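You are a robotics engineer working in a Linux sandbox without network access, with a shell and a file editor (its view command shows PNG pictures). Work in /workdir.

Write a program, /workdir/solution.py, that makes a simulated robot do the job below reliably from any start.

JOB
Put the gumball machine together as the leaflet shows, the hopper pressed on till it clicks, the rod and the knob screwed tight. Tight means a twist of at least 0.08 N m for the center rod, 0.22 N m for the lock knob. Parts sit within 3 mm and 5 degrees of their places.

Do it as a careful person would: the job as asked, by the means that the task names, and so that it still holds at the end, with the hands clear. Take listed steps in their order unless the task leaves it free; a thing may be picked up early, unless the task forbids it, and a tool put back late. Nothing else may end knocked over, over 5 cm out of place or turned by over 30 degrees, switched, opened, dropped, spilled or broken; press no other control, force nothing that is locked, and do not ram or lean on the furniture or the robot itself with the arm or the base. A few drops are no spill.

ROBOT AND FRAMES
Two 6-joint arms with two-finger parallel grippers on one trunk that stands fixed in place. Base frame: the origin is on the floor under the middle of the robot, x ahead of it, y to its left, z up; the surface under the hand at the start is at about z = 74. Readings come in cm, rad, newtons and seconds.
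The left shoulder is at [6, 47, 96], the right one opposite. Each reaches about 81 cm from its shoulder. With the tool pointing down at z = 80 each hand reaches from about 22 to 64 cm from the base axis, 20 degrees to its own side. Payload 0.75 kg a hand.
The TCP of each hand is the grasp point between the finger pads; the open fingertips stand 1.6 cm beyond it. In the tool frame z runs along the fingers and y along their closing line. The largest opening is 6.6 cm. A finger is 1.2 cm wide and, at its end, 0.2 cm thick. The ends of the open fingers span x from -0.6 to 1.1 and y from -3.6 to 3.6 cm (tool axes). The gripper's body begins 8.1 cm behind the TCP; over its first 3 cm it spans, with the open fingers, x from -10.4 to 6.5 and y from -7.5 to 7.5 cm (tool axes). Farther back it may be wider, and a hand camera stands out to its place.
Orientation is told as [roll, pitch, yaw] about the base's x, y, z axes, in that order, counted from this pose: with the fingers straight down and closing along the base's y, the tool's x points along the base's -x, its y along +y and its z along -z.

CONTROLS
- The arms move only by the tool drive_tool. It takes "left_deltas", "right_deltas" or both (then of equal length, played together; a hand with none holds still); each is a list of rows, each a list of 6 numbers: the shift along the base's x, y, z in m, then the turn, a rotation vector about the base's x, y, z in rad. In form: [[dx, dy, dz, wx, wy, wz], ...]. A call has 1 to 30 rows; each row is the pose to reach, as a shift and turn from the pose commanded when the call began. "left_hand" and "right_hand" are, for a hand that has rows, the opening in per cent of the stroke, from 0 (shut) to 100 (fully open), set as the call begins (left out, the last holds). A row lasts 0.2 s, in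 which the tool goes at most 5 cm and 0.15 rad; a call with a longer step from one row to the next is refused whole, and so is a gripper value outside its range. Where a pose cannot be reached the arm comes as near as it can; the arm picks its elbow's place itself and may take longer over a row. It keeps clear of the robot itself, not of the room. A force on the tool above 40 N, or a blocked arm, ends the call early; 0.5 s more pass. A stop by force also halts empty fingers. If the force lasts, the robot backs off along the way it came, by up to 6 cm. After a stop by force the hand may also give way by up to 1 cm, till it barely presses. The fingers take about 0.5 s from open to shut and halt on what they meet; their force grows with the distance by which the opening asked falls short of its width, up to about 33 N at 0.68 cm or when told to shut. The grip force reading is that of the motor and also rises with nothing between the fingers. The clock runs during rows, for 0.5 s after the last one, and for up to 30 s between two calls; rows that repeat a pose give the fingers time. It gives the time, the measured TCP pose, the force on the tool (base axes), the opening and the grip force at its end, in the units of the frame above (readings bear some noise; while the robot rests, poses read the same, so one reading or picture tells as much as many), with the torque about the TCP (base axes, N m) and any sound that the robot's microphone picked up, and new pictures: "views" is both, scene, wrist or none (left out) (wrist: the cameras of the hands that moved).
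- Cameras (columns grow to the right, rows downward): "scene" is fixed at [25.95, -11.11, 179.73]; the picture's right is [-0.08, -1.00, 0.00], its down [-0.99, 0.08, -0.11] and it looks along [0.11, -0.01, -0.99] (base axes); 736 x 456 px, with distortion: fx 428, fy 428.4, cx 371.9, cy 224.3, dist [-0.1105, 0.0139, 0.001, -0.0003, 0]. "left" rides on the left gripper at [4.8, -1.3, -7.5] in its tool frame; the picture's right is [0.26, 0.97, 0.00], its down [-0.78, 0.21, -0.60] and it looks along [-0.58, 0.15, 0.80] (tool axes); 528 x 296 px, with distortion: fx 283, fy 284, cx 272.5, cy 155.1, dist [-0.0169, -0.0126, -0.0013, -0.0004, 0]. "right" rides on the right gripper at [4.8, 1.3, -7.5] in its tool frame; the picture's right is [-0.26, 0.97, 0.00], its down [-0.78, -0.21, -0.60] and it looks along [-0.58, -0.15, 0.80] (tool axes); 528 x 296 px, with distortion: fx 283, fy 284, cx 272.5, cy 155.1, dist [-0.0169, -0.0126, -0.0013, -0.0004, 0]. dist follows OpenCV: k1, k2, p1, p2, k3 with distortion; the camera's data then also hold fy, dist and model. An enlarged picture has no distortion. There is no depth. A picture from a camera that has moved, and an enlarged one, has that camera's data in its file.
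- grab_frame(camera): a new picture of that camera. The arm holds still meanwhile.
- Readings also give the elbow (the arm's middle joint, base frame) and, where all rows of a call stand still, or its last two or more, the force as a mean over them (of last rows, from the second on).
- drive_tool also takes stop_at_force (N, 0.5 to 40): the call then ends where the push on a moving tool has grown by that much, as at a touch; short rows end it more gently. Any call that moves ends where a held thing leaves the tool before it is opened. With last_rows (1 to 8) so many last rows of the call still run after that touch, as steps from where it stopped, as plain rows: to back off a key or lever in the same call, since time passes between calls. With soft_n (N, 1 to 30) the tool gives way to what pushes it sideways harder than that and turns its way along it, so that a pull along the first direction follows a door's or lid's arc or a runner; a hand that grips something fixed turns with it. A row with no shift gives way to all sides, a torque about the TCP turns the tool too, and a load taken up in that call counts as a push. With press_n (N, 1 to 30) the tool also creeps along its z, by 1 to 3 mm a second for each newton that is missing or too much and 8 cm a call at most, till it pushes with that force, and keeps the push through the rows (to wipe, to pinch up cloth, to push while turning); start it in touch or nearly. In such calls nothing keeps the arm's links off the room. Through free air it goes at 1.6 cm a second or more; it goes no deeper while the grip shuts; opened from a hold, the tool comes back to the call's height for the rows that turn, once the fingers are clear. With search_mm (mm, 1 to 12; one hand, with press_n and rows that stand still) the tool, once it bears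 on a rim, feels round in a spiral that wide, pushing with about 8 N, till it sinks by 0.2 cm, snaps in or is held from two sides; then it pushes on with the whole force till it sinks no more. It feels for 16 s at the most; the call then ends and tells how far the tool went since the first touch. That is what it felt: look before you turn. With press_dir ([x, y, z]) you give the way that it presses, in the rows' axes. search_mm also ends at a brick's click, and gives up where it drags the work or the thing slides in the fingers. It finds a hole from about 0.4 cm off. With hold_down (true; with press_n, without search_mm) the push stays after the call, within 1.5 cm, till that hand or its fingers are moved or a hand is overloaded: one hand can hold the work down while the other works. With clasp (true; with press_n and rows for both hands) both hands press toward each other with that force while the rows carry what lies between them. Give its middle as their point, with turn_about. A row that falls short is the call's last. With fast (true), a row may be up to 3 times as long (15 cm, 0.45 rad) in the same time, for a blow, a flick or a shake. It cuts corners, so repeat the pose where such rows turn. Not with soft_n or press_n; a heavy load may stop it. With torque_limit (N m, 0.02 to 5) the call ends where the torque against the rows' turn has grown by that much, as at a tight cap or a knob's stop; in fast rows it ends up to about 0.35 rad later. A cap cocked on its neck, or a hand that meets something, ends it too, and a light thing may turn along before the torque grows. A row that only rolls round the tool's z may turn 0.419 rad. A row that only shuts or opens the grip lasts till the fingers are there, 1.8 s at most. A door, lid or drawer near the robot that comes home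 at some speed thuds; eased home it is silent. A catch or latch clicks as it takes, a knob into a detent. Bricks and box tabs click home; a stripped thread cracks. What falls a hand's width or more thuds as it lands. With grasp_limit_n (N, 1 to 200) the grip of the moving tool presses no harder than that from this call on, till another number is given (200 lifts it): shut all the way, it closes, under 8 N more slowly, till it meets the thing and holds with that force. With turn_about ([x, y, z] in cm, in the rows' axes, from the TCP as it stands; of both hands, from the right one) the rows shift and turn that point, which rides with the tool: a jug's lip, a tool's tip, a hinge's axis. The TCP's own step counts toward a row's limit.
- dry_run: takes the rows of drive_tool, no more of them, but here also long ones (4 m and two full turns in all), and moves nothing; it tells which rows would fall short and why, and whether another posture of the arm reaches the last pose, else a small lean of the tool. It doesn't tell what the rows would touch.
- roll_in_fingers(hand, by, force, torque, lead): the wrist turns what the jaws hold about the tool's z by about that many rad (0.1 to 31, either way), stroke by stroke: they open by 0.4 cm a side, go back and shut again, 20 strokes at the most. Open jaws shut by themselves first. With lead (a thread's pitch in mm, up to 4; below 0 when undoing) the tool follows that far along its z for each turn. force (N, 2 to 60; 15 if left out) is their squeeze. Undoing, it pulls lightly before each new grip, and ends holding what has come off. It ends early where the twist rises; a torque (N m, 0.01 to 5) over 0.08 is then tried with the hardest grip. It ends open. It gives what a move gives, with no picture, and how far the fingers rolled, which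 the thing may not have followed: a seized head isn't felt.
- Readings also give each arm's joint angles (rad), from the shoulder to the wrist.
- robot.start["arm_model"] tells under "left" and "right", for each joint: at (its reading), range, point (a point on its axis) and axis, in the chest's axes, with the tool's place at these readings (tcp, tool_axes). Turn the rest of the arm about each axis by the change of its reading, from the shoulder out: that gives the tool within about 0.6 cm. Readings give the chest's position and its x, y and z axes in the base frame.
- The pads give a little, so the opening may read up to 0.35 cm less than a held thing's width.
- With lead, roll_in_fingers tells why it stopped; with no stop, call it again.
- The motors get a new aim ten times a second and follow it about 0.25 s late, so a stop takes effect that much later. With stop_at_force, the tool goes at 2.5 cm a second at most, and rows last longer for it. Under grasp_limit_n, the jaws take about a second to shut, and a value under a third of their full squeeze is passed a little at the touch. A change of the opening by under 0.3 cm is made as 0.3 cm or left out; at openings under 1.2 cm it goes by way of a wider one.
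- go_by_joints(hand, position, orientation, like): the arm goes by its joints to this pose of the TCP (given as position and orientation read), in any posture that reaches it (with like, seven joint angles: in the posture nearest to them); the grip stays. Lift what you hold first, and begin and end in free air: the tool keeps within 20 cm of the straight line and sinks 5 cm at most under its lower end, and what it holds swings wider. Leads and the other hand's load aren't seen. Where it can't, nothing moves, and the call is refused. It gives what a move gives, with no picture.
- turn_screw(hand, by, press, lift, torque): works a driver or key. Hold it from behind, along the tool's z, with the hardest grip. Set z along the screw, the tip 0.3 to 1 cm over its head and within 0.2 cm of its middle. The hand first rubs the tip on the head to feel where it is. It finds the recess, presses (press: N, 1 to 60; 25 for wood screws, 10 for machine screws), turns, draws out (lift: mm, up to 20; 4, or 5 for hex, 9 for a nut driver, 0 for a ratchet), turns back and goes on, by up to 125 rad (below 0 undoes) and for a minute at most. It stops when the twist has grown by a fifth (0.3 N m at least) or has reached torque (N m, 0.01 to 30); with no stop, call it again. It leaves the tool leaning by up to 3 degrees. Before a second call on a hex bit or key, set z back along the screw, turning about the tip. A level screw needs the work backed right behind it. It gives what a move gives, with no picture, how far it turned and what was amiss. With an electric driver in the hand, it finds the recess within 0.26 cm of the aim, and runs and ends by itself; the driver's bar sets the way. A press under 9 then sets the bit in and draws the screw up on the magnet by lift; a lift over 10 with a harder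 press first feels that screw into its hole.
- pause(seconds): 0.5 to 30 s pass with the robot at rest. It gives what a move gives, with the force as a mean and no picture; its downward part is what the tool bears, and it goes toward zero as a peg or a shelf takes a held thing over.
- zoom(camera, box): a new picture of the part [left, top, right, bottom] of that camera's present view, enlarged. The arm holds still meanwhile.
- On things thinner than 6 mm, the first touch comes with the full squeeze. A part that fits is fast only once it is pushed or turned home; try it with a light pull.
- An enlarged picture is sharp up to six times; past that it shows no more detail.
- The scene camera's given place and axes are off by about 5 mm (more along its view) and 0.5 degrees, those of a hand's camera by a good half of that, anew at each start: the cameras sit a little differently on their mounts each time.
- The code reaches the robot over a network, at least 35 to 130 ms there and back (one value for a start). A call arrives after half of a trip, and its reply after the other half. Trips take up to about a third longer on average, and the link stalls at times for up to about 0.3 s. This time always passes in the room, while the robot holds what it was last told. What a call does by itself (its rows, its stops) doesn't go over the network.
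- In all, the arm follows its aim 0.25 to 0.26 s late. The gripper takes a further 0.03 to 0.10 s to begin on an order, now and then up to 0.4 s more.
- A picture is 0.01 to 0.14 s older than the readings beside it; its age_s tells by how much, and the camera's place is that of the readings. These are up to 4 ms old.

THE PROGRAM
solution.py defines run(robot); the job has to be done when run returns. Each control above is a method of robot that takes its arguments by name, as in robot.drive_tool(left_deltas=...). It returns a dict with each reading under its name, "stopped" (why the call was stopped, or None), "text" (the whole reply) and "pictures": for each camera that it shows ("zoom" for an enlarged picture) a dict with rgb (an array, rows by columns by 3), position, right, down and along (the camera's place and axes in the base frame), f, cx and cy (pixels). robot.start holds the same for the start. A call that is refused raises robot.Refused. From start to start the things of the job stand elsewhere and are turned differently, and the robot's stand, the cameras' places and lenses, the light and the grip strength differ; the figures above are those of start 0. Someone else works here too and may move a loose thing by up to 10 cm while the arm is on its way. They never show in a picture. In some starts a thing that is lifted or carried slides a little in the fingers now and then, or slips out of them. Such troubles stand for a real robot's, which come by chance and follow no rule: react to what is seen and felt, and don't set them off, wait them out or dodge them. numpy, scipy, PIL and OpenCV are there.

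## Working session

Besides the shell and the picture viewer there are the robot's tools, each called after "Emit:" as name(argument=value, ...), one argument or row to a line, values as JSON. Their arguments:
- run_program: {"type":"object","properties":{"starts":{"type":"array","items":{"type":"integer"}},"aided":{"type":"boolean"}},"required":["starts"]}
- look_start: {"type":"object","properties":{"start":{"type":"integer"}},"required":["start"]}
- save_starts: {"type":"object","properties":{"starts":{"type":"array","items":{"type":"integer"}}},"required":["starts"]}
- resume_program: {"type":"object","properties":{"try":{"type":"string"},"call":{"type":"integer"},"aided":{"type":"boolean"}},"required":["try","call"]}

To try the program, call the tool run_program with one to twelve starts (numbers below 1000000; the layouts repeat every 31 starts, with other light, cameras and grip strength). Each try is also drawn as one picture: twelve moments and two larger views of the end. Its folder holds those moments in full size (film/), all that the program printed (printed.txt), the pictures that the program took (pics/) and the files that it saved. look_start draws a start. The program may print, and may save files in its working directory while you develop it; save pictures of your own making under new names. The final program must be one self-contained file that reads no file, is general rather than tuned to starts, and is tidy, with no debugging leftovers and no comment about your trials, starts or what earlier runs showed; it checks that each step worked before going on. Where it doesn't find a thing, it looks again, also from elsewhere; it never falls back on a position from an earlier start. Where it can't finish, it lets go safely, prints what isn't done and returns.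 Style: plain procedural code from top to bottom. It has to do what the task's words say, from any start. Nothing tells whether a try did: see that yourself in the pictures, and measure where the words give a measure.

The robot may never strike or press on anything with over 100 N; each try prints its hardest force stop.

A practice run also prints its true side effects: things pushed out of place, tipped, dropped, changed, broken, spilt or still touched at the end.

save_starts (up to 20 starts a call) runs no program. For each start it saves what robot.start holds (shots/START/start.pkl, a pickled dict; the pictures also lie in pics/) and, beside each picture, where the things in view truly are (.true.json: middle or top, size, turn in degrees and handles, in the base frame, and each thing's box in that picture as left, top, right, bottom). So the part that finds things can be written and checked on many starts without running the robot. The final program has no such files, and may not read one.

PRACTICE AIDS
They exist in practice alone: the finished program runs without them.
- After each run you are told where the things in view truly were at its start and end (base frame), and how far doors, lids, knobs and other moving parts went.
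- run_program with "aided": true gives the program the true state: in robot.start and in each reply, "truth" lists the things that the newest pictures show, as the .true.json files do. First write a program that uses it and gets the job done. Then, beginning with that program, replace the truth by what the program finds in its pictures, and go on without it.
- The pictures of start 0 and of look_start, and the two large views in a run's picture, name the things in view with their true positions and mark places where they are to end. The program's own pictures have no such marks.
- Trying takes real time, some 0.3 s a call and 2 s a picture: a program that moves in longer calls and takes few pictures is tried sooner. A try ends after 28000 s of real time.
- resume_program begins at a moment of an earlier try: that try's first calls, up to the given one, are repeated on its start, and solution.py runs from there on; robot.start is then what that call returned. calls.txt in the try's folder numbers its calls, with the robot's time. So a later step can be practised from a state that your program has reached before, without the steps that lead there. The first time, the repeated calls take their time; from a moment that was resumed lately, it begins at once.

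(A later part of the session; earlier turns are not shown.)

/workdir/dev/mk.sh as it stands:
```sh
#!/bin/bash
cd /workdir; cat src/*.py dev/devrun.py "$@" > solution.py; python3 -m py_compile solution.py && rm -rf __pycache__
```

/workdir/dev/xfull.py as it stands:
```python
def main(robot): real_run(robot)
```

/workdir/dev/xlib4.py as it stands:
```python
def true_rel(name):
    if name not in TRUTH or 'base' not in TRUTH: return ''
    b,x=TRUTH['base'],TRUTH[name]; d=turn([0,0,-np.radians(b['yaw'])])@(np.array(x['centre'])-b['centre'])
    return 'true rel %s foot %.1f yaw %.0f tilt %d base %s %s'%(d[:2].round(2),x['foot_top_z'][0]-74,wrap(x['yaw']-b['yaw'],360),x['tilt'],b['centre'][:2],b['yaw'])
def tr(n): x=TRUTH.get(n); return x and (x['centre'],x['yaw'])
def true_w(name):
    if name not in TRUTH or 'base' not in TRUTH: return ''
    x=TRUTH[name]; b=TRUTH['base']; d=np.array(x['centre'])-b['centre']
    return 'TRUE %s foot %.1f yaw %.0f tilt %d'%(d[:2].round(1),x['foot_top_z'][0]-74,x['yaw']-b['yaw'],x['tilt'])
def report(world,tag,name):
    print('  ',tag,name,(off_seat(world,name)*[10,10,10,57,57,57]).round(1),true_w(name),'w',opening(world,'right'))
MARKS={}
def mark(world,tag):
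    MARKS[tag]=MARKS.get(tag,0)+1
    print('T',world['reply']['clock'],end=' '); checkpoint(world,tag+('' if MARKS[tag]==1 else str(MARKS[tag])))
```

Emit:
run_program(
  starts=[34,104,70],
  aided=true,
)

```text
start 34: the program ran to its end; ended at 41 s after 37 calls; force stops 0; side effects: none; picture: runs/067_start34/film.png
truly, at the start (base frame, cm): machine base middle [48.0, -11.4, 78.5], turned 25.0 degrees; coin cup middle [32.9, -10.3, 75.9], turned 50.0 degrees; coin mechanism middle [31.7, 3.6, 76.2], turned -15.0 degrees; candy wheel middle [63.4, -1.6, 75.2], turned 83.0 degrees; brush plate middle [60.6, 12.7, 74.8], turned 21.0 degrees; globe middle [57.5, -39.5, 78.8], turned 2.0 degrees; sealing ring middle [35.2, -28.7, 74.6], turned 126.0 degrees; machine lid middle [42.7, -45.9, 75.5], turned -1.0 degrees; hopper middle [46.8, 5.8, 76.5], turned 70.0 degrees; center rod middle [58.3, -27.5, 79.9], turned 90.0 degrees; lock knob middle [63.6, -17.0, 75.0], turned -56.0 degrees
truly, at the end (base frame, cm): machine base middle [48.0, -11.4, 78.5], turned 25.0 degrees; coin cup middle [32.9, -10.3, 75.9], turned 50.0 degrees; candy wheel middle [63.4, -1.6, 75.2], turned 83.0 degrees; brush plate middle [60.6, 12.7, 74.8], turned 21.0 degrees; globe middle [57.5, -39.5, 78.8], turned 2.0 degrees; sealing ring middle [35.2, -28.7, 74.6], turned 126.0 degrees; machine lid middle [42.7, -45.9, 75.5], turned -1.0 degrees; hopper middle [46.8, 5.8, 76.5], turned 70.0 degrees; center rod middle [58.3, -27.5, 79.9], turned 90.0 degrees; lock knob middle [63.6, -17.0, 75.0], turned -56.0 degrees; green tray middle [51.6, 44.5, 75.4], turned -90.0 degrees; gumball machine leaflet middle [80.8, -9.6, 87.3], turned -96.0 degrees
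calls 37 bad []

start 104: the program ran to its end; ended at 57 s after 49 calls; force stops 0; side effects: none; picture: runs/067_start104/film.png
truly, at the start (base frame, cm): machine base middle [50.5, 14.8, 78.5], turned -102.0 degrees; coin cup middle [51.2, -2.6, 75.9], turned 115.0 degrees; coin mechanism middle [42.3, 0.6, 76.2], turned -80.0 degrees; candy wheel middle [27.7, 7.1, 75.2], turned 23.0 degrees; brush plate middle [51.1, 30.0, 74.8], turned -34.0 degrees; globe middle [58.4, -27.7, 78.8], turned -49.0 degrees; sealing ring middle [30.1, -14.4, 74.6], turned 129.0 degrees; machine lid middle [35.6, -33.4, 75.5], turned 22.0 degrees; hopper middle [34.7, 22.9, 76.5], turned 6.0 degrees; center rod middle [58.3, -7.5, 79.9], turned 90.0 degrees; lock knob middle [39.0, 9.1, 75.0], turned -87.0 degrees; green plug middle [46.7, -41.3, 74.6], turned -90.0 degrees
truly, at the end (base frame, cm): machine base middle [50.5, 14.8, 78.5], turned -102.0 degrees; coin cup middle [51.2, -2.6, 75.9], turned 115.0 degrees; coin mechanism middle [42.3, 0.6, 76.2], turned -80.0 degrees; candy wheel middle [27.7, 7.1, 75.2], turned 23.0 degrees; brush plate middle [51.1, 30.0, 74.8], turned -34.0 degrees; globe middle [58.4, -27.7, 78.8], turned -49.0 degrees; sealing ring middle [30.1, -14.4, 74.6], turned 129.0 degrees; machine lid middle [35.6, -33.4, 75.5], turned 22.0 degrees; hopper middle [34.7, 22.9, 76.5], turned 6.0 degrees; center rod middle [58.3, -7.5, 79.9], turned 90.0 degrees; lock knob middle [39.0, 9.1, 75.0], turned -87.0 degrees; gumball machine leaflet middle [77.7, 13.4, 87.3], turned -103.0 degrees; green tray middle [51.6, 64.5, 75.4], turned -90.0 degrees
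calls 49 bad []

start 70: the program ran to its end; ended at 36 s after 33 calls; force stops 0; side effects: none; picture: runs/067_start70/film.png
truly, at the start (base frame, cm): machine base middle [46.7, -16.3, 78.5], turned -91.0 degrees; coin cup middle [35.6, -6.9, 75.9], turned -178.0 degrees; coin mechanism middle [29.0, 11.3, 76.2], turned -101.0 degrees; candy wheel middle [63.8, -5.4, 75.2], turned -75.0 degrees; brush plate middle [53.9, 8.7, 74.8], turned 17.0 degrees; globe middle [56.4, -44.5, 78.8], turned 139.0 degrees; sealing ring middle [32.3, -23.5, 74.6], turned -44.0 degrees; machine lid middle [39.2, -41.7, 75.5], turned 56.0 degrees; hopper middle [41.8, 9.2, 76.5], turned 164.0 degrees; center rod middle [58.3, -27.5, 79.9], turned 90.0 degrees; lock knob middle [60.8, -13.8, 75.0], turned -14.0 degrees
truly, at the end (base frame, cm): machine base middle [46.7, -16.3, 78.5], turned -91.0 degrees; coin cup middle [35.6, -6.9, 75.9], turned -178.0 degrees; coin mechanism middle [29.0, 11.3, 76.2], turned -101.0 degrees; candy wheel middle [63.8, -5.4, 75.2], turned -75.0 degrees; brush plate middle [53.9, 8.7, 74.8], turned 17.0 degrees; globe middle [56.4, -44.5, 78.8], turned 139.0 degrees; sealing ring middle [32.3, -23.5, 74.6], turned -44.0 degrees; machine lid middle [39.2, -41.7, 75.5], turned 56.0 degrees; hopper middle [41.8, 9.2, 76.5], turned 164.0 degrees; center rod middle [58.3, -27.5, 79.9], turned 90.0 degrees; lock knob middle [60.8, -13.8, 75.0], turned -14.0 degrees; green tray middle [51.6, 44.5, 75.4], turned -90.0 degrees; gumball machine leaflet middle [80.5, -12.7, 87.3], turned -88.0 degrees
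calls 33 bad []
```

```bash
cd /workdir; dev/mk.sh dev/xlib4.py dev/xfull.py; grep -c . /tmp/ps.txt; grep -iE "trouble|error|can't|stuck" /tmp/ps.txt
```

```text
31
```

Emit:
run_program(
  starts=[34,104,36,37,38,39,40,42,44,47,50,51],
  aided=true,
)

```text
start 34: the program ran to its end; ended at 2020 s after 1162 calls; force stops 0; side effects: none; picture: runs/068_start34/film.png
truly, at the start (base frame, cm): machine base middle [48.0, -11.4, 78.5], turned 25.0 degrees; coin cup middle [32.9, -10.3, 75.9], turned 50.0 degrees; coin mechanism middle [31.7, 3.6, 76.2], turned -15.0 degrees; candy wheel middle [63.4, -1.6, 75.2], turned 83.0 degrees; brush plate middle [60.6, 12.7, 74.8], turned 21.0 degrees; globe middle [57.5, -39.5, 78.8], turned 2.0 degrees; sealing ring middle [35.2, -28.7, 74.6], turned 126.0 degrees; machine lid middle [42.7, -45.9, 75.5], turned -1.0 degrees; hopper middle [46.8, 5.8, 76.5], turned 70.0 degrees; center rod middle [58.3, -27.5, 79.9], turned 90.0 degrees; lock knob middle [63.6, -17.0, 75.0], turned -56.0 degrees
truly, at the end (base frame, cm): machine base middle [45.3, -22.4, 78.5], turned 28.0 degrees; coin mechanism middle [47.6, -27.1, 80.6], turned 28.0 degrees; candy wheel middle [45.2, -22.5, 84.9], turned 29.0 degrees; brush plate middle [45.4, -22.8, 85.3], turned 25.0 degrees; globe middle [45.2, -22.5, 88.4], turned 34.0 degrees; sealing ring middle [45.2, -22.5, 93.1], turned 34.0 degrees; machine lid middle [45.2, -22.5, 94.6], turned 28.0 degrees; hopper middle [45.3, -22.4, 85.0], turned 28.0 degrees; lock knob middle [45.3, -22.4, 97.2], turned 167.0 degrees; green lead middle [36.0, -66.5, 74.3]; green tray middle [51.6, 44.5, 75.4], turned -90.0 degrees; green plug middle [46.7,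 -71.7, 74.6], turned -90.0 degrees; green plug middle [46.7, -61.3, 74.6], turned -90.0 degrees

start 104: the program ran to its end; ended at 2258 s after 1306 calls; force stops 0; side effects: none; picture: runs/068_start104/film.png
truly, at the start (base frame, cm): machine base middle [50.5, 14.8, 78.5], turned -102.0 degrees; coin cup middle [51.2, -2.6, 75.9], turned 115.0 degrees; coin mechanism middle [42.3, 0.6, 76.2], turned -80.0 degrees; candy wheel middle [27.7, 7.1, 75.2], turned 23.0 degrees; brush plate middle [51.1, 30.0, 74.8], turned -34.0 degrees; globe middle [58.4, -27.7, 78.8], turned -49.0 degrees; sealing ring middle [30.1, -14.4, 74.6], turned 129.0 degrees; machine lid middle [35.6, -33.4, 75.5], turned 22.0 degrees; hopper middle [34.7, 22.9, 76.5], turned 6.0 degrees; center rod middle [58.3, -7.5, 79.9], turned 90.0 degrees; lock knob middle [39.0, 9.1, 75.0], turned -87.0 degrees; green plug middle [46.7, -41.3, 74.6], turned -90.0 degrees
truly, at the end (base frame, cm): machine base middle [43.3, -18.6, 78.5], turned -101.0 degrees; coin cup middle [44.1, -18.7, 80.1], turned 79.0 degrees; coin mechanism middle [38.3, -17.7, 80.7], turned -101.0 degrees; candy wheel middle [43.3, -18.7, 84.9], turned -42.0 degrees; brush plate middle [42.9, -18.7, 85.3], turned -103.0 degrees; globe middle [43.2, -18.6, 88.4], turned -60.0 degrees; sealing ring middle [43.2, -18.6, 93.1], turned 86.0 degrees; machine lid middle [43.3, -18.7, 94.6], turned 41.0 degrees; hopper middle [43.3, -18.6, 85.0], turned -101.0 degrees; center rod middle [43.3, -18.6, 91.8], turned 109.0 degrees; lock knob middle [43.3, -18.6, 97.2], turned 130.0 degrees; green tray middle [51.6, 64.5, 75.4], turned -90.0 degrees

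start 36: the program ran to its end; ended at 2188 s after 1279 calls; force stops 0; side effects: none; picture: runs/068_start36/film.png
truly, at the start (base frame, cm): machine base middle [44.3, 11.4, 78.5], turned 168.0 degrees; coin cup middle [31.2, 12.6, 75.9], turned 19.0 degrees; coin mechanism middle [31.0, 23.3, 76.2], turned -103.0 degrees; candy wheel middle [63.2, 2.3, 75.2], turned 122.0 degrees; brush plate middle [66.4, 26.6, 74.8], turned -68.0 degrees; globe middle [48.7, -18.7, 78.8], turned -72.0 degrees; sealing ring middle [32.0, -6.8, 74.6], turned 12.0 degrees; machine lid middle [32.9, -24.7, 75.5], turned -75.0 degrees; hopper middle [43.8, 29.7, 76.5], turned 33.0 degrees; center rod middle [58.3, -7.5, 79.9], turned 90.0 degrees; lock knob middle [57.6, 20.2, 75.0], turned -109.0 degrees; green tray middle [51.5, 64.5, 75.4], turned -90.0 degrees
truly, at the end (base frame, cm): machine base middle [36.8, -10.2, 78.5], turned 170.0 degrees; coin mechanism middle [37.8, -5.2, 80.7], turned 170.0 degrees; candy wheel middle [36.9, -10.2, 84.9], turned 50.0 degrees; brush plate middle [37.0, -10.0, 85.3], turned 168.0 degrees; globe middle [36.8, -10.3, 88.4], turned -80.0 degrees; sealing ring middle [36.8, -10.3, 93.1], turned -125.0 degrees; machine lid middle [36.7, -10.3, 94.6], turned 4.0 degrees; hopper middle [36.8, -10.2, 85.0], turned -10.0 degrees; center rod middle [36.8, -10.2, 91.8], turned 50.0 degrees; lock knob middle [36.8, -10.2, 97.2], turned 105.0 degrees; green lead middle [36.1, -46.5, 74.3]; blue plug middle [46.8, -58.3, 74.6], turned -90.0 degrees; green plug middle [46.8, -51.7, 74.6], turned -90.0 degrees; green tray middle [51.5, 64.5, 75.4], turned -90.0 degrees; green plug middle [46.8, -41.3, 74.6], turned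 -90.0 degrees

start 37: the program ran to its end; ended at 1552 s after 932 calls; force stops 0; side effects: none; picture: runs/068_start37/film.png
truly, at the start (base frame, cm): machine base middle [45.9, -8.7, 78.5], turned 84.0 degrees; coin cup middle [30.1, -0.3, 75.9], turned -167.0 degrees; coin mechanism middle [30.3, 16.8, 76.2], turned -58.0 degrees; candy wheel middle [55.4, 8.0, 75.2], turned 154.0 degrees; brush plate middle [61.0, 21.1, 74.8], turned 149.0 degrees; globe middle [60.3, -33.1, 78.8], turned 0.0 degrees; sealing ring middle [28.6, -32.6, 74.6], turned 146.0 degrees; machine lid middle [44.4, -35.3, 75.5], turned 75.0 degrees; hopper middle [43.2, 20.4, 76.5], turned -165.0 degrees; center rod middle [58.3, -17.5, 79.9], turned 90.0 degrees; lock knob middle [38.3, 7.3, 75.0], turned 91.0 degrees; green tray middle [51.6, 54.5, 75.4], turned -90.0 degrees; green plug middle [46.7, -51.3, 74.6], turned -90.0 degrees; price flag middle [68.8, 49.0, 78.8], turned -90.0 degrees
truly, at the end (base frame, cm): machine base middle [40.5, -12.9, 78.5], turned 86.0 degrees; coin mechanism middle [45.6, -13.4, 80.7], turned 86.0 degrees; candy wheel middle [40.6, -12.9, 85.0], turned 91.0 degrees; brush plate middle [40.9, -12.9, 85.4], turned 85.0 degrees; globe middle [60.3, -33.1, 78.8], turned 0.0 degrees; sealing ring middle [28.6, -32.6, 74.6], turned 146.0 degrees; machine lid middle [44.4, -35.3, 75.5], turned 75.0 degrees; hopper middle [40.5, -12.9, 85.1], turned 86.0 degrees; center rod middle [40.5, -12.9, 92.2], turned 118.0 degrees; lock knob middle [38.3, 7.3, 75.0], turned 91.0 degrees; green lead middle [36.0, -56.5, 74.3]; green plug middle [46.7, -61.7, 74.6], turned -90.0 degrees; green plug middle [46.7, -51.3, 74.6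], turned -90.0 degrees; blue plug middle [46.8, -68.3, 74.6], turned -90.0 degrees; green tray middle [51.6, 54.5, 75.4], turned -90.0 degrees

start 38: the program ran to its end; ended at 2062 s after 1214 calls; force stops 0; side effects: none; picture: runs/068_start38/film.png
truly, at the start (base frame, cm): machine base middle [45.3, -9.2, 78.5], turned -180.0 degrees; coin cup middle [32.0, -19.3, 75.9], turned 37.0 degrees; coin mechanism middle [44.9, 8.3, 76.2], turned 177.0 degrees; candy wheel middle [65.5, 4.1, 75.2], turned 86.0 degrees; brush plate middle [52.7, 11.9, 74.8], turned 90.0 degrees; globe middle [47.0, -44.4, 78.8], turned -177.0 degrees; sealing ring middle [30.6, 8.0, 74.6], turned 131.0 degrees; machine lid middle [31.2, -42.0, 75.5], turned -152.0 degrees; hopper middle [63.5, -17.2, 76.5], turned 167.0 degrees; center rod middle [58.3, -27.5, 79.9], turned 90.0 degrees; lock knob middle [42.5, -21.2, 75.0], turned 57.0 degrees
truly, at the end (base frame, cm): machine base middle [36.6, -8.3, 78.5], turned 178.0 degrees; coin mechanism middle [36.9, -3.2, 80.7], turned 178.0 degrees; candy wheel middle [36.6, -8.3, 84.9], turned -2.0 degrees; brush plate middle [36.9, -8.4, 85.3], turned 55.0 degrees; globe middle [36.6, -8.4, 88.4], turned -144.0 degrees; sealing ring middle [36.7, -8.3, 93.1], turned 37.0 degrees; machine lid middle [36.6, -8.4, 94.6], turned -123.0 degrees; hopper middle [36.6, -8.3, 85.0], turned 178.0 degrees; center rod middle [36.6, -8.3, 91.8], turned 117.0 degrees; lock knob middle [36.6, -8.3, 97.2], turned 66.0 degrees; green lead middle [36.0, -66.5, 74.3]; green plug middle [46.7, -61.3, 74.6], turned -90.0 degrees; green plug middle [46.7, -71.7, 74.6], turned -90.0 degrees; green tray middle [51.6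, 44.5, 75.4], turned -90.0 degrees; blue plug middle [46.8, -78.3, 74.6], turned -90.0 degrees

start 39: the program ran to its end; ended at 2349 s after 1397 calls; force stops 0; side effects: none; picture: runs/068_start39/film.png
truly, at the start (base frame, cm): machine base middle [46.7, -16.3, 78.5], turned -91.0 degrees; coin cup middle [35.6, -6.9, 75.9], turned -178.0 degrees; coin mechanism middle [29.0, 11.3, 76.2], turned -101.0 degrees; candy wheel middle [63.8, -5.4, 75.2], turned -75.0 degrees; brush plate middle [53.9, 8.7, 74.8], turned 17.0 degrees; globe middle [56.4, -44.5, 78.8], turned 139.0 degrees; sealing ring middle [32.3, -23.5, 74.6], turned -44.0 degrees; machine lid middle [39.2, -41.7, 75.5], turned 56.0 degrees; hopper middle [41.8, 9.2, 76.5], turned 164.0 degrees; center rod middle [58.3, -27.5, 79.9], turned 90.0 degrees; lock knob middle [60.7, -13.8, 75.0], turned -14.0 degrees
truly, at the end (base frame, cm): machine base middle [41.5, -11.8, 78.5], turned -95.0 degrees; coin cup middle [42.3, -11.9, 80.1], turned 85.0 degrees; coin mechanism middle [36.4, -11.4, 80.7], turned -95.0 degrees; candy wheel middle [41.6, -11.9, 84.9], turned -94.0 degrees; brush plate middle [41.3, -11.9, 85.3], turned -97.0 degrees; globe middle [41.5, -11.9, 88.4], turned 167.0 degrees; sealing ring middle [41.5, -12.1, 93.1], turned -14.0 degrees; machine lid middle [41.5, -11.9, 94.6], turned 76.0 degrees; hopper middle [41.5, -11.8, 85.0], turned 85.0 degrees; center rod middle [41.5, -11.8, 91.8], turned 40.0 degrees; lock knob middle [41.5, -11.8, 97.2], turned -75.0 degrees; green lead middle [36.0, -66.5, 74.3]; green plug middle [46.7, -61.3, 74.6], turned -90.0 degrees; green plug middle [46.7, -71.7, 74.6], turned -90.0 degrees;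 green tray middle [51.6, 44.5, 75.4], turned -90.0 degrees; blue plug middle [46.8, -78.3, 74.6], turned -90.0 degrees

start 40: the program ran to its end; ended at 2009 s after 1175 calls; force stops 0; side effects: none; picture: runs/068_start40/film.png
truly, at the start (base frame, cm): machine base middle [46.9, -4.6, 78.5], turned -80.0 degrees; coin cup middle [59.8, -9.1, 75.9], turned -154.0 degrees; coin mechanism middle [33.4, 15.7, 76.2], turned 90.0 degrees; candy wheel middle [49.3, -19.6, 75.2], turned 44.0 degrees; brush plate middle [32.2, 6.8, 74.8], turned 143.0 degrees; globe middle [57.3, -38.6, 78.8], turned 159.0 degrees; sealing ring middle [35.3, -19.4, 74.6], turned -99.0 degrees; machine lid middle [34.9, -32.3, 75.5], turned -160.0 degrees; hopper middle [50.8, 13.9, 76.5], turned -143.0 degrees; center rod middle [58.3, -17.5, 79.9], turned 90.0 degrees; lock knob middle [29.8, -1.0, 75.0], turned -97.0 degrees
truly, at the end (base frame, cm): machine base middle [34.7, -16.7, 78.5], turned -84.0 degrees; coin cup middle [35.5, -16.7, 80.1], turned -83.0 degrees; coin mechanism middle [29.6, -17.3, 80.7], turned -84.0 degrees; brush plate middle [35.0, -16.4, 85.3], turned 153.0 degrees; globe middle [34.8, -16.8, 88.4], turned 165.0 degrees; sealing ring middle [34.8, -16.7, 93.1], turned -122.0 degrees; machine lid middle [34.8, -16.7, 94.6], turned -92.0 degrees; hopper middle [34.7, -16.7, 85.0], turned -84.0 degrees; center rod middle [34.7, -16.7, 91.8], turned 66.0 degrees; lock knob middle [34.7, -16.7, 97.2], turned 160.0 degrees; green lead middle [36.0, -56.5, 74.3]; green plug middle [46.7, -61.7, 74.6], turned -90.0 degrees; green plug middle [46.7, -51.3, 74.6], turned -90.0 degrees; blue plug middle [46.8, -68.3, 74.6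], turned -90.0 degrees; green tray middle [51.6, 54.5, 75.4], turned -90.0 degrees

start 42: the program ran to its end; ended at 754 s after 471 calls; force stops 0; side effects: gum ring on the floor; picture: runs/068_start42/film.png
truly, at the start (base frame, cm): machine base middle [50.5, 14.9, 78.5], turned -102.0 degrees; coin cup middle [51.2, -2.6, 75.9], turned 115.0 degrees; coin mechanism middle [42.3, 0.6, 76.2], turned -80.0 degrees; candy wheel middle [27.7, 7.1, 75.2], turned 23.0 degrees; brush plate middle [51.0, 30.0, 74.8], turned -34.0 degrees; globe middle [58.4, -27.7, 78.8], turned -49.0 degrees; sealing ring middle [30.2, -14.4, 74.6], turned 129.0 degrees; machine lid middle [35.6, -33.4, 75.5], turned 22.0 degrees; hopper middle [34.7, 22.9, 76.5], turned 6.0 degrees; center rod middle [58.3, -7.5, 79.9], turned 90.0 degrees; lock knob middle [39.0, 9.1, 75.0], turned -87.0 degrees
truly, at the end (base frame, cm): machine base middle [43.8, -17.9, 78.5], turned -100.0 degrees; coin cup middle [44.7, -18.2, 80.1], turned 80.0 degrees; coin mechanism middle [46.5, -37.7, 75.9], turned 175.0 degrees; candy wheel middle [27.7, 7.1, 75.2], turned 23.0 degrees; brush plate middle [51.0, 30.0, 74.8], turned -34.0 degrees; globe middle [58.4, -27.7, 78.8], turned -49.0 degrees; sealing ring middle [27.7, 10.3, 0.6], turned -42.0 degrees; machine lid middle [35.6, -33.4, 75.5], turned 22.0 degrees; hopper middle [34.7, 22.9, 76.5], turned 6.0 degrees; center rod middle [58.3, -7.5, 79.9], turned 90.0 degrees; lock knob middle [39.0, 9.1, 75.0], turned -87.0 degrees; green lead middle [36.1, -46.5, 74.3]; blue plug middle [46.8, -58.3, 74.6], turned -90.0 degrees; green plug middle [46.8, -51.7, 74.6], turned -90.0 degrees; green plug middle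 [46.8, -41.3, 74.6], turned -90.0 degrees; green tray middle [51.5, 64.5, 75.4], turned -90.0 degrees

start 44: the program ran to its end; ended at 2315 s after 1332 calls; force stops 0; side effects: none; picture: runs/068_start44/film.png
truly, at the start (base frame, cm): machine base middle [53.2, -13.6, 78.5], turned -86.0 degrees; coin cup middle [50.1, 13.5, 75.9], turned 56.0 degrees; coin mechanism middle [30.6, 13.9, 76.2], turned 9.0 degrees; candy wheel middle [35.8, -10.1, 75.2], turned 79.0 degrees; brush plate middle [52.5, 3.9, 74.8], turned -111.0 degrees; globe middle [51.2, -46.5, 78.8], turned -148.0 degrees; sealing ring middle [26.2, -22.9, 74.6], turned -44.0 degrees; machine lid middle [33.8, -38.0, 75.5], turned 124.0 degrees; hopper middle [36.2, 2.9, 76.5], turned 163.0 degrees; center rod middle [53.3, -27.5, 79.9], turned 90.0 degrees; lock knob middle [36.6, -22.9, 75.0], turned 148.0 degrees; green tray middle [46.6, 44.5, 75.4], turned -90.0 degrees; price flag middle [63.8, 39.0, 78.8], turned -90.0 degrees; gumball machine leaflet middle [74.6, -10.8, 87.3], turned -88.0 degrees
truly, at the end (base frame, cm): machine base middle [45.4, -16.4, 78.5], turned -87.0 degrees; coin cup middle [46.1, -16.5, 80.1], turned -88.0 degrees; coin mechanism middle [40.3, -16.6, 80.7], turned -87.0 degrees; candy wheel middle [45.4, -16.4, 84.9], turned 40.0 degrees; brush plate middle [45.2, -16.5, 85.3], turned -92.0 degrees; globe middle [45.4, -16.4, 88.4], turned -114.0 degrees; sealing ring middle [45.4, -16.5, 93.1], turned -162.0 degrees; machine lid middle [45.4, -16.5, 94.6], turned 123.0 degrees; hopper middle [45.4, -16.4, 85.0], turned 92.0 degrees; center rod middle [45.4, -16.4, 91.8], turned 62.0 degrees; lock knob middle [45.4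, -16.4, 97.2], turned 109.0 degrees; green lead middle [31.0, -66.5, 74.3]; green plug middle [41.7, -61.3, 74.6], turned -90.0 degrees; green plug middle [41.7, -71.7, 74.6], turned -90.0 degrees; green tray middle [46.6, 44.5, 75.4], turned -90.0 degrees; blue plug middle [41.8, -78.3, 74.6], turned -90.0 degrees

start 47: the program ran to its end; ended at 2051 s after 1163 calls; force stops 0; side effects: none; picture: runs/068_start47/film.png
truly, at the start (base frame, cm): machine base middle [45.1, 5.5, 78.5], turned 111.0 degrees; coin cup middle [63.1, 10.4, 75.9], turned -146.0 degrees; coin mechanism middle [31.7, 25.8, 76.2], turned 110.0 degrees; candy wheel middle [61.4, -0.7, 75.2], turned -82.0 degrees; brush plate middle [64.8, 25.1, 74.8], turned 65.0 degrees; globe middle [63.8, -23.8, 78.8], turned -61.0 degrees; sealing ring middle [37.3, -16.0, 74.6], turned 21.0 degrees; machine lid middle [38.4, -33.8, 75.5], turned 19.0 degrees; hopper middle [46.0, 23.3, 76.5], turned 63.0 degrees; center rod middle [58.3, -12.5, 79.9], turned 90.0 degrees; lock knob middle [28.4, 4.6, 75.0], turned -46.0 degrees; blue plug middle [46.8, -63.3, 74.6], turned -90.0 degrees; green plug middle [46.8, -56.7, 74.6], turned -90.0 degrees; green lead middle [36.1, -51.5, 74.3]; green plug middle [46.8, -46.3, 74.6], turned -90.0 degrees; green tray middle [51.6, 59.5, 75.4], turned -90.0 degrees
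truly, at the end (base frame, cm): machine base middle [33.7, -18.6, 78.5], turned 111.0 degrees; candy wheel middle [33.7, -18.6, 84.9], turned -129.0 degrees; brush plate middle [33.8, -18.9, 85.3], turned -11.0 degrees; globe middle [33.8, -18.6, 88.4], turned 21.0 degrees; sealing ring middle [33.7, -18.5, 93.1], turned 15.0 degrees; machine lid middle [33.7, -18.5, 94.6], turned 73.0 degrees; hopper middle [33.7, -18.6, 85.0], turned 111.0 degrees; center rod middle [33.7, -18.6, 91.8], turned 111.0 degrees; lock knob middle [33.7, -18.6, 97.2], turned -131.0 degrees; green lead middle [36.1, -51.5, 74.3]; green plug middle [46.8, -56.7, 74.6], turned -90.0 degrees; blue plug middle [46.8, -63.3, 74.6], turned -90.0 degrees; green plug middle [46.8, -46.3, 74.6], turned -90.0 degrees; green tray middle [51.6, 59.5, 75.4], turned -90.0 degrees

start 50: the program ran to its end; ended at 2070 s after 1180 calls; force stops 0; side effects: none; picture: runs/068_start50/film.png
truly, at the start (base frame, cm): machine base middle [46.7, -10.5, 78.5], turned 173.0 degrees; coin cup middle [31.7, -0.7, 75.9], turned 87.0 degrees; coin mechanism middle [31.8, -12.7, 76.2], turned 98.0 degrees; candy wheel middle [64.7, 8.2, 75.2], turned 70.0 degrees; brush plate middle [62.8, -8.8, 74.8], turned -133.0 degrees; globe middle [62.8, -38.6, 78.8], turned 70.0 degrees; sealing ring middle [31.3, -24.2, 74.6], turned -134.0 degrees; machine lid middle [40.6, -37.9, 75.5], turned -70.0 degrees; hopper middle [46.4, 8.2, 76.5], turned -110.0 degrees; center rod middle [58.3, -22.5, 79.9], turned 90.0 degrees; lock knob middle [45.1, -27.5, 75.0], turned -102.0 degrees
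truly, at the end (base frame, cm): machine base middle [43.1, -13.1, 78.5], turned 173.0 degrees; coin mechanism middle [43.6, -8.0, 80.7], turned 173.0 degrees; candy wheel middle [43.1, -13.1, 84.9], turned -6.0 degrees; brush plate middle [43.2, -12.9, 85.3], turned 171.0 degrees; globe middle [43.1, -13.2, 88.4], turned 128.0 degrees; sealing ring middle [43.2, -13.2, 93.1], turned 128.0 degrees; machine lid middle [43.1, -13.2, 94.6], turned -75.0 degrees; hopper middle [43.1, -13.1, 85.0], turned 174.0 degrees; center rod middle [43.1, -13.1, 91.8], turned 98.0 degrees; lock knob middle [43.1, -13.1, 97.2], turned -101.0 degrees; green lead middle [36.1, -61.5, 74.3]; green plug middle [46.8, -56.3, 74.6], turned -90.0 degrees; green plug middle [46.8, -66.7, 74.6], turned -90.0 degrees; blue plug middle [46.8, -73.3, 74.6], turned -90.0 degrees; green tray middle [51.6, 49.5, 75.4], turned -90.0 degrees

start 51: the program ran to its end; ended at 1902 s after 1089 calls; force stops 0; side effects: none; picture: runs/068_start51/film.png
truly, at the start (base frame, cm): machine base middle [41.1, -13.1, 78.5], turned -89.0 degrees; coin cup middle [28.2, -15.3, 75.9], turned 9.0 degrees; coin mechanism middle [31.1, 17.7, 76.2], turned -166.0 degrees; candy wheel middle [50.5, 7.1, 75.2], turned 113.0 degrees; brush plate middle [57.5, 17.8, 74.8], turned 61.0 degrees; globe middle [55.7, -34.3, 78.8], turned -151.0 degrees; sealing ring middle [36.0, -27.5, 74.6], turned -7.0 degrees; machine lid middle [36.8, -41.9, 75.5], turned 64.0 degrees; hopper middle [55.6, -7.9, 76.5], turned -169.0 degrees; center rod middle [53.3, -22.5, 79.9], turned 90.0 degrees; lock knob middle [32.9, 2.7, 75.0], turned 15.0 degrees; green plug middle [41.7, -56.3, 74.6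], turned -90.0 degrees
truly, at the end (base frame, cm): machine base middle [39.4, -15.1, 78.5], turned -91.0 degrees; coin mechanism middle [34.1, -15.0, 80.6], turned -91.0 degrees; candy wheel middle [39.3, -15.1, 84.9], turned 88.0 degrees; brush plate middle [39.4, -15.4, 85.3], turned 27.0 degrees; globe middle [39.3, -15.0, 88.4], turned -91.0 degrees; sealing ring middle [39.2, -15.0, 93.1], turned 50.0 degrees; machine lid middle [39.3, -15.1, 94.6], turned 95.0 degrees; hopper middle [39.4, -15.1, 85.0], turned 89.0 degrees; lock knob middle [39.4, -15.1, 97.2], turned -62.0 degrees; green lead middle [31.0, -61.5, 74.3]; green plug middle [41.7, -56.3, 74.6], turned -90.0 degrees; green plug middle [41.7, -66.7, 74.6], turned -90.0 degrees; green tray middle [46.6, 49.5, 75.4], turned -90.0 degrees; blue plug middle [41.8, -73.3, 74.6], turned -90.0 degrees; price flag middle [63.8, 55.0, 78.8], turned -90.0 degrees
```

```bash
cd /workdir; grep -E "trying again|Stopped|put together|pop|thud|stuck|Traceback" runs/068_start*/dbg.txt | cut -c1-220
```

```text
runs/068_start104/dbg.txt:The gumball machine is put together.
runs/068_start34/dbg.txt:plate: the plate didn't come between the fingers; trying again
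runs/068_start34/dbg.txt:The gumball machine is put together.
runs/068_start36/dbg.txt:   #1056 drive_tool: heard: pop
runs/068_start36/dbg.txt:knob: the hopper has come loose; trying again
runs/068_start36/dbg.txt:The gumball machine is put together.
runs/068_start37/dbg.txt:   #714 drive_tool: heard: pop
runs/068_start37/dbg.txt:rod: the hopper has come loose; trying again
runs/068_start37/dbg.txt:rod: the hopper doesn't click; trying again
runs/068_start37/dbg.txt:rod: the hopper doesn't click; trying again
runs/068_start37/dbg.txt:rod: the hopper doesn't click; trying again
runs/068_start37/dbg.txt:rod: the hopper doesn't click; trying again
runs/068_start37/dbg.txt:Stopped: the hopper doesn't click. Not done: rod, globe, ring, lid, knob.
runs/068_start38/dbg.txt:   stuck wheel
runs/068_start38/dbg.txt:The gumball machine is put together.
runs/068_start39/dbg.txt:cup: the cup doesn't sit in its place; trying again
runs/068_start39/dbg.txt:cup: the cup isn't where it was; trying again
runs/068_start39/dbg.txt:hopper: the machine isn't where it was; trying again
runs/068_start39/dbg.txt:The gumball machine is put together.
runs/068_start40/dbg.txt:cup: the base didn't come between the fingers; trying again
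runs/068_start40/dbg.txt:The gumball machine is put together.
runs/068_start42/dbg.txt:   #250 go_by_joints: heard: thud, thud
runs/068_start42/dbg.txt:mechanism: the mechanism slipped out of the fingers; trying again
runs/068_start42/dbg.txt:mechanism: not found: ring; trying again
runs/068_start42/dbg.txt:mechanism: not found: ring; trying again
runs/068_start42/dbg.txt:mechanism: not found: ring; trying again
runs/068_start42/dbg.txt:mechanism: not found: ring; trying again
runs/068_start42/dbg.txt:Stopped: not found: ring. Not done: mechanism, hopper, wheel, plate, rod, globe, ring, lid, knob.
runs/068_start44/dbg.txt:cup: the base isn't where it was; trying again
runs/068_start44/dbg.txt:mechanism: the mechanism slipped out of the fingers; trying again
runs/068_start44/dbg.txt:   #1071 drive_tool: heard: thud | stopped in row 9 (right hand): the held thing left the tool; the commanded pose is now the measured one
runs/068_start44/dbg.txt:knob: the knob slipped out of the fingers; trying again
runs/068_start44/dbg.txt:The gumball machine is put together.
runs/068_start47/dbg.txt:The gumball machine is put together.
runs/068_start50/dbg.txt:ring: the ring isn't where it was; trying again
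runs/068_start50/dbg.txt:lid: the lid slipped out of the fingers; trying again
runs/068_start50/dbg.txt:The gumball machine is put together.
runs/068_start51/dbg.txt:The gumball machine is put together.
```

```bash
cd /workdir; grep -n "thud" -B28 -A6 runs/068_start42/dbg.txt | cut -c1-170; cat dev/cl.py; dev/py dev/cl.py 068_start42 238 252
```

```text
220-   obs157 #224 right mechanism n299 m0.57 s0 [-0.4 -0.8  1.6 -0.2  0.6  0. ]
221-   obs158 #224 right mechanism n305 m0.53 s1 [-0.2 -0.6  1.3 -0.   0.1  0. ]
222-   obs159 #224 right cup n260 m0.32 s3 [ 1.7  0.9 -3.6 -0.1  0.  -0. ]
223-   obs160 #224 right base n196 m0.62 s4 [ 0.3  0.3 -1.2  0.1 -0.   0. ]
224-   obs161 #225 left base n457 m0.52 s4 [ 2.   0.8 -1.8  0.3  0.  -0. ]
225-   obs162 #225 left cup n53 m0.11 s2 [ 5.6 -2.2 -2.2  0.  -0.  -0. ]
226-   obs163 #225 left mechanism n242 m0.57 s4 [-0.3  0.4 -0.3  0.1 -0.2 -0. ]
227-   other side mechanism [-0.8 -0.5 48.9  0.2  0.1  0.2] TRUE [-5.2  0.8] foot 9.4 yaw 0 tilt 0 w 2.3
228-   obs164 #234 right mechanism n311 m0.39 s5 [-0.1  0.1 -0.8  0.1 -0.1 -0.2]
229-   obs165 #234 right mechanism n303 m0.48 s1 [-0.9 -2.  -3.9 -0.3  1.  -0.4]
230-   SLID mechanism right 0.39 0.48 [-0.9 -2.  -3.9 -0.3  1.  -0.4]
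231-   obs166 #234 right mechanism n303 m0.48 s1 [-0.9 -2.  -3.9 -0.3  1.  -0.4]
232-   obs167 #234 right cup n273 m0.34 s3 [ 1.7  0.8 -3.2 -0.1  0.  -0. ]
233-   obs168 #234 right base n176 m0.64 s2 [ 0.3  0.2 -1.   0.1 -0.   0. ]
234-   obs169 #235 left base n458 m0.54 s4 [ 1.  -0.7 -0.8  0.  -0.  -0. ]
235-   obs170 #235 left cup n60 m0.18 s2 [ 6.1 -2.4 -2.4  0.  -0.  -0. ]
236-   obs171 #235 left mechanism n261 m0.56 s9 [ 1.4  0.7 -2.9 -1.   0.1 -0. ]
237-   lined mechanism [-0.8 -2.  43.1 -1.3  0.9 -0.3] TRUE [-5.1  0.8] foot 8.7 yaw 0 tilt 3 w 2.3
238-   obs172 #240 right mechanism n298 m0.53 s3 [-0.2 -0.8  1.9 -0.3  0.   0. ]
239-   obs173 #240 right mechanism n303 m0.59 s0 [-0.2 -1.   2.3 -2.5  0.4 -0. ]
240-   obs174 #240 right mechanism n298 m0.53 s3 [-0.2 -0.8  1.9 -0.3  0.   0. ]
241-   obs175 #240 right cup n296 m0.35 s4 [ 1.8  1.  -3.4 -0.1  0.  -0. ]
242-   obs176 #240 right base n177 m0.61 s2 [ 0.3  0.2 -1.   0.  -0.   0.1]
243-   obs177 #241 left base n483 m0.54 s0 [ 0.8 -0.3 -0.3  0.  -0.  -0. ]
244-   obs178 #241 left cup n52 m0.08 s1 [ 3.9 -1.5 -1.5  0.  -0.  -0. ]
245-   obs179 #241 left mechanism n247 m0.61 s6 [ 3.2 -1.6 -1.3 -0.5  0.  -0. ]
246-   lined mechanism [-0.7 -0.6 49.  -1.   0.1  0.1] TRUE [-5.1  0.9] foot 9.3 yaw 0 tilt 1 w 2.3
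247-   #249 drive_tool: stopped in row 7 (right hand): the held thing left the tool; the commanded pose is now the measured one
248:   #250 go_by_joints: heard: thud, thud
249-mechanism: the mechanism slipped out of the fingers; trying again
250-T 450.6
251-CHECKPOINT mechanism2 250
252-   obs180 #258 scene base n212 m0.64 s0 [ 0.8  0.2 -0.4  0.  -0.  -0. ]
253-   obs181 #258 scene hopper n316 m0.60 s3 [-1.4 -1.5 13.   0.  -0.  -0. ]
254-   obs182 #258 scene wheel n243 m0.93 s1 [ 0.3  0.6  6.  -0.   0.  -0. ]
import pickle,sys,numpy as np
np.set_printoptions(precision=2,suppress=True,linewidth=200)
L=pickle.load(open('/workdir/runs/%s/log.pkl'%sys.argv[1],'rb'))['log']
a,b=int(sys.argv[2]),int(sys.argv[3])
for i in range(a-1,min(b,len(L))):
    n,kw,r=L[i]
    if n in('zoom','grab_frame'): print(i+1,n,kw.get('camera')); continue
    h='left' if 'left_deltas' in kw or kw.get('hand')=='left' else 'right'
    rows=kw.get(h+'_deltas')
    print(i+1,n[:5],h,len(rows) if rows else '',np.array(rows[-1])*[100,100,100,1,1,1] if rows else '',{k:v for k,v in kw.items() if 'deltas' not in k and k not in('position','orientation')} or '',r.get(h+'_position'),np.array(r.get(h+'_joint angles')),np.array(r.get(h+'_ft_force')).round(0),r.get('heard') or '',r['stopped'] or '')
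    if len(sys.argv)>4: print(r['text'])
238 drive right 8 [-0.03  0.06 -0.07  0.    0.    0.  ]  [39.52, -16.87, 88.94] [ 0.74  0.39  0.    1.61 -0.03  1.09 -0.68] [ 0.  0. -0.]  
239 drive right 8 [-0.02  0.1  -0.04  0.    0.    0.  ]  [39.45, -16.65, 88.86] [ 0.75  0.39  0.    1.61 -0.03  1.09 -0.67] [-1.  1. -0.]  
240 zoom right
241 zoom left
242 drive right 8 [ 0.01 -0.04  0.01  0.02 -0.    0.  ]  [39.44, -16.54, 88.83] [ 0.74  0.39  0.    1.62 -0.01  1.07 -0.68] [-0.  0.  1.]  
243 drive right 8 [ 0.03 -0.14  0.04 -0.    0.    0.  ]  [39.55, -16.53, 88.85] [ 0.74  0.39  0.    1.61 -0.01  1.08 -0.69] [0. 1. 0.]  
244 drive right 8 [-0.04 -0.08  0.01  0.   -0.   -0.  ]  [39.42, -16.74, 88.79] [ 0.74  0.39  0.    1.63 -0.01  1.07 -0.69] [ 0.  1. -0.]  
245 drive right 8 [ 0.03  0.02  0.04  0.   -0.   -0.  ]  [39.39, -16.93, 88.77] [ 0.74  0.38  0.    1.63 -0.01  1.07 -0.69] [ 0. -0. -1.]  
246 drive right 8 [ 0.04  0.12  0.05  0.   -0.    0.  ]  [39.59, -16.84, 88.91] [ 0.73  0.38  0.    1.62 -0.01  1.07 -0.69] [ 0.  0. -0.]  
247 drive right 8 [-0.06  0.07 -0.02 -0.   -0.    0.  ]  [39.43, -16.55, 88.8] [ 0.74  0.39  0.    1.62 -0.02  1.07 -0.68] [-0.  1. -0.]  
248 drive right 8 [ 0.02 -0.08  0.03  0.    0.    0.  ]  [39.45, -16.62, 88.78] [ 0.74  0.39  0.    1.62 -0.01  1.07 -0.69] [-0.  0. -1.]  
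249 drive right 8 [ 0.01 -0.04  0.04  0.    0.   -0.  ]  [39.5, -16.56, 89.42] [ 0.74  0.38  0.    1.61 -0.01  1.08 -0.68] [0. 1. 1.]  stopped in row 7 (right hand): the held thing left the tool; the commanded pose is now the measured one
250 go_by right   {'hand': 'right'} [39.44, -16.65, 89.4] [ 0.74  0.38  0.    1.61 -0.01  1.09 -0.68] [-1. -1. -1.] thud, thud 
251 drive left 22 [ 7.82 65.22 16.51  0.04  0.67  0.89]  [28.71, 56.66, 106.32] [-0.37 -0.36  0.    1.92 -0.04  1.6   0.05] [-2. -1. -2.]  
252 drive left 3 [ 0.21  1.72  0.05 -0.02  0.    0.02]  [28.93, 58.39, 106.26] [-0.44 -0.32  0.    1.89 -0.03  1.6   0.01] [-2. -2. -2.]  
```

```bash
cd /workdir; grep -n "heard: pop" -B22 -A50 runs/068_start37/dbg.txt | grep -v " obs" | cut -c1-190; grep -n "heard: pop" -B12 -A2 runs/068_start36/dbg.txt | cut -c1-190
```

```text
933-    1 -0.02 [2.46, -1.82, 0.29] 1.33 ([40.5, -12.9, 92.4], 56.0)
934-    2 0.04 [3.47, -0.39, 0.07] 1.33 ([40.5, -12.9, 92.4], -4.0)
935-    3 0.0 [3.17, -0.53, 0.71] 1.33 ([40.5, -12.9, 92.4], -64.0)
936-    4 0.03 [3.21, -0.65, 0.17] 1.33 ([40.5, -12.9, 92.4], -124.0)
937-    5 -0.02 [1.87, -1.43, 0.11] 1.33 ([40.5, -12.9, 92.3], 176.0)
938-    6 0.03 [3.35, -0.37, -0.07] 1.33 ([40.5, -12.9, 92.3], 116.0)
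939-    7 0.04 [2.29, -2.03, 0.17] 1.33 ([40.5, -12.9, 92.3], 56.0)
940-    8 0.07 [3.66, -1.05, 2.59] 1.33 ([40.5, -12.9, 92.3], -4.0)
941-    9 0.01 [2.52, -2.07, 0.07] 1.33 ([40.5, -12.9, 92.3], -65.0)
942-    10 0.02 [2.7, -0.91, 0.55] 1.33 ([40.5, -12.9, 92.3], -125.0)
943-    11 0.04 [4.06, 0.49, 0.07] 1.33 ([40.5, -12.9, 92.2], 176.0)
944-    12 0.04 [1.45, -2.35, 0.46] 1.33 ([40.5, -12.9, 92.2], 116.0)
945-    13 0.02 [2.17, -1.64, 0.15] 1.33 ([40.5, -12.9, 92.2], 56.0)
946-    14 0.03 [2.03, -2.19, 0.58] 1.33 ([40.5, -12.9, 92.2], -4.0)
947-    15 0.04 [2.6, -0.08, 0.18] 1.33 ([40.5, -12.9, 92.2], -64.0)
948-    16 0.03 [2.05, -2.1, 0.57] 1.33 ([40.5, -12.9, 92.2], -124.0)
949-    17 0.04 [3.01, -0.62, 1.77] 1.33 ([40.5, -12.9, 92.1], 176.0)
950:   #714 drive_tool: heard: pop
951-rod: the hopper has come loose; trying again
952-T 1200.5
953-CHECKPOINT rod2 714
990-   inspected rod [ 0.4  0.1 -1.1 -0.2 -0.2  0.1] TRUE [-0.3  0. ] foot 12.6 yaw 30 tilt 0 w 6.6
1682-   obs1324 #1045 right base none
1683-   obs1325 #1046 left knob n65 m0.39 s0 [ 1.3 -1.  -0.6  0.1 -0.  -0.1]
1684-   obs1326 #1046 left lid n235 m0.62 s0 [-0.2  0.1  0.1 -0.   0.   0. ]
1685-   obs1327 #1046 left ring none
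1686-   obs1328 #1046 left globe none
1687-   obs1329 #1046 left rod none
1688-   obs1330 #1046 left plate none
1689-   obs1331 #1046 left wheel none
1690-   obs1332 #1046 left hopper none
1691-   obs1333 #1046 left mechanism none
1692-   obs1334 #1046 left cup none
1693-   obs1335 #1046 left base none
1694:   #1056 drive_tool: heard: pop
1695-knob: the hopper has come loose; trying again
1696-T 1734.0
```

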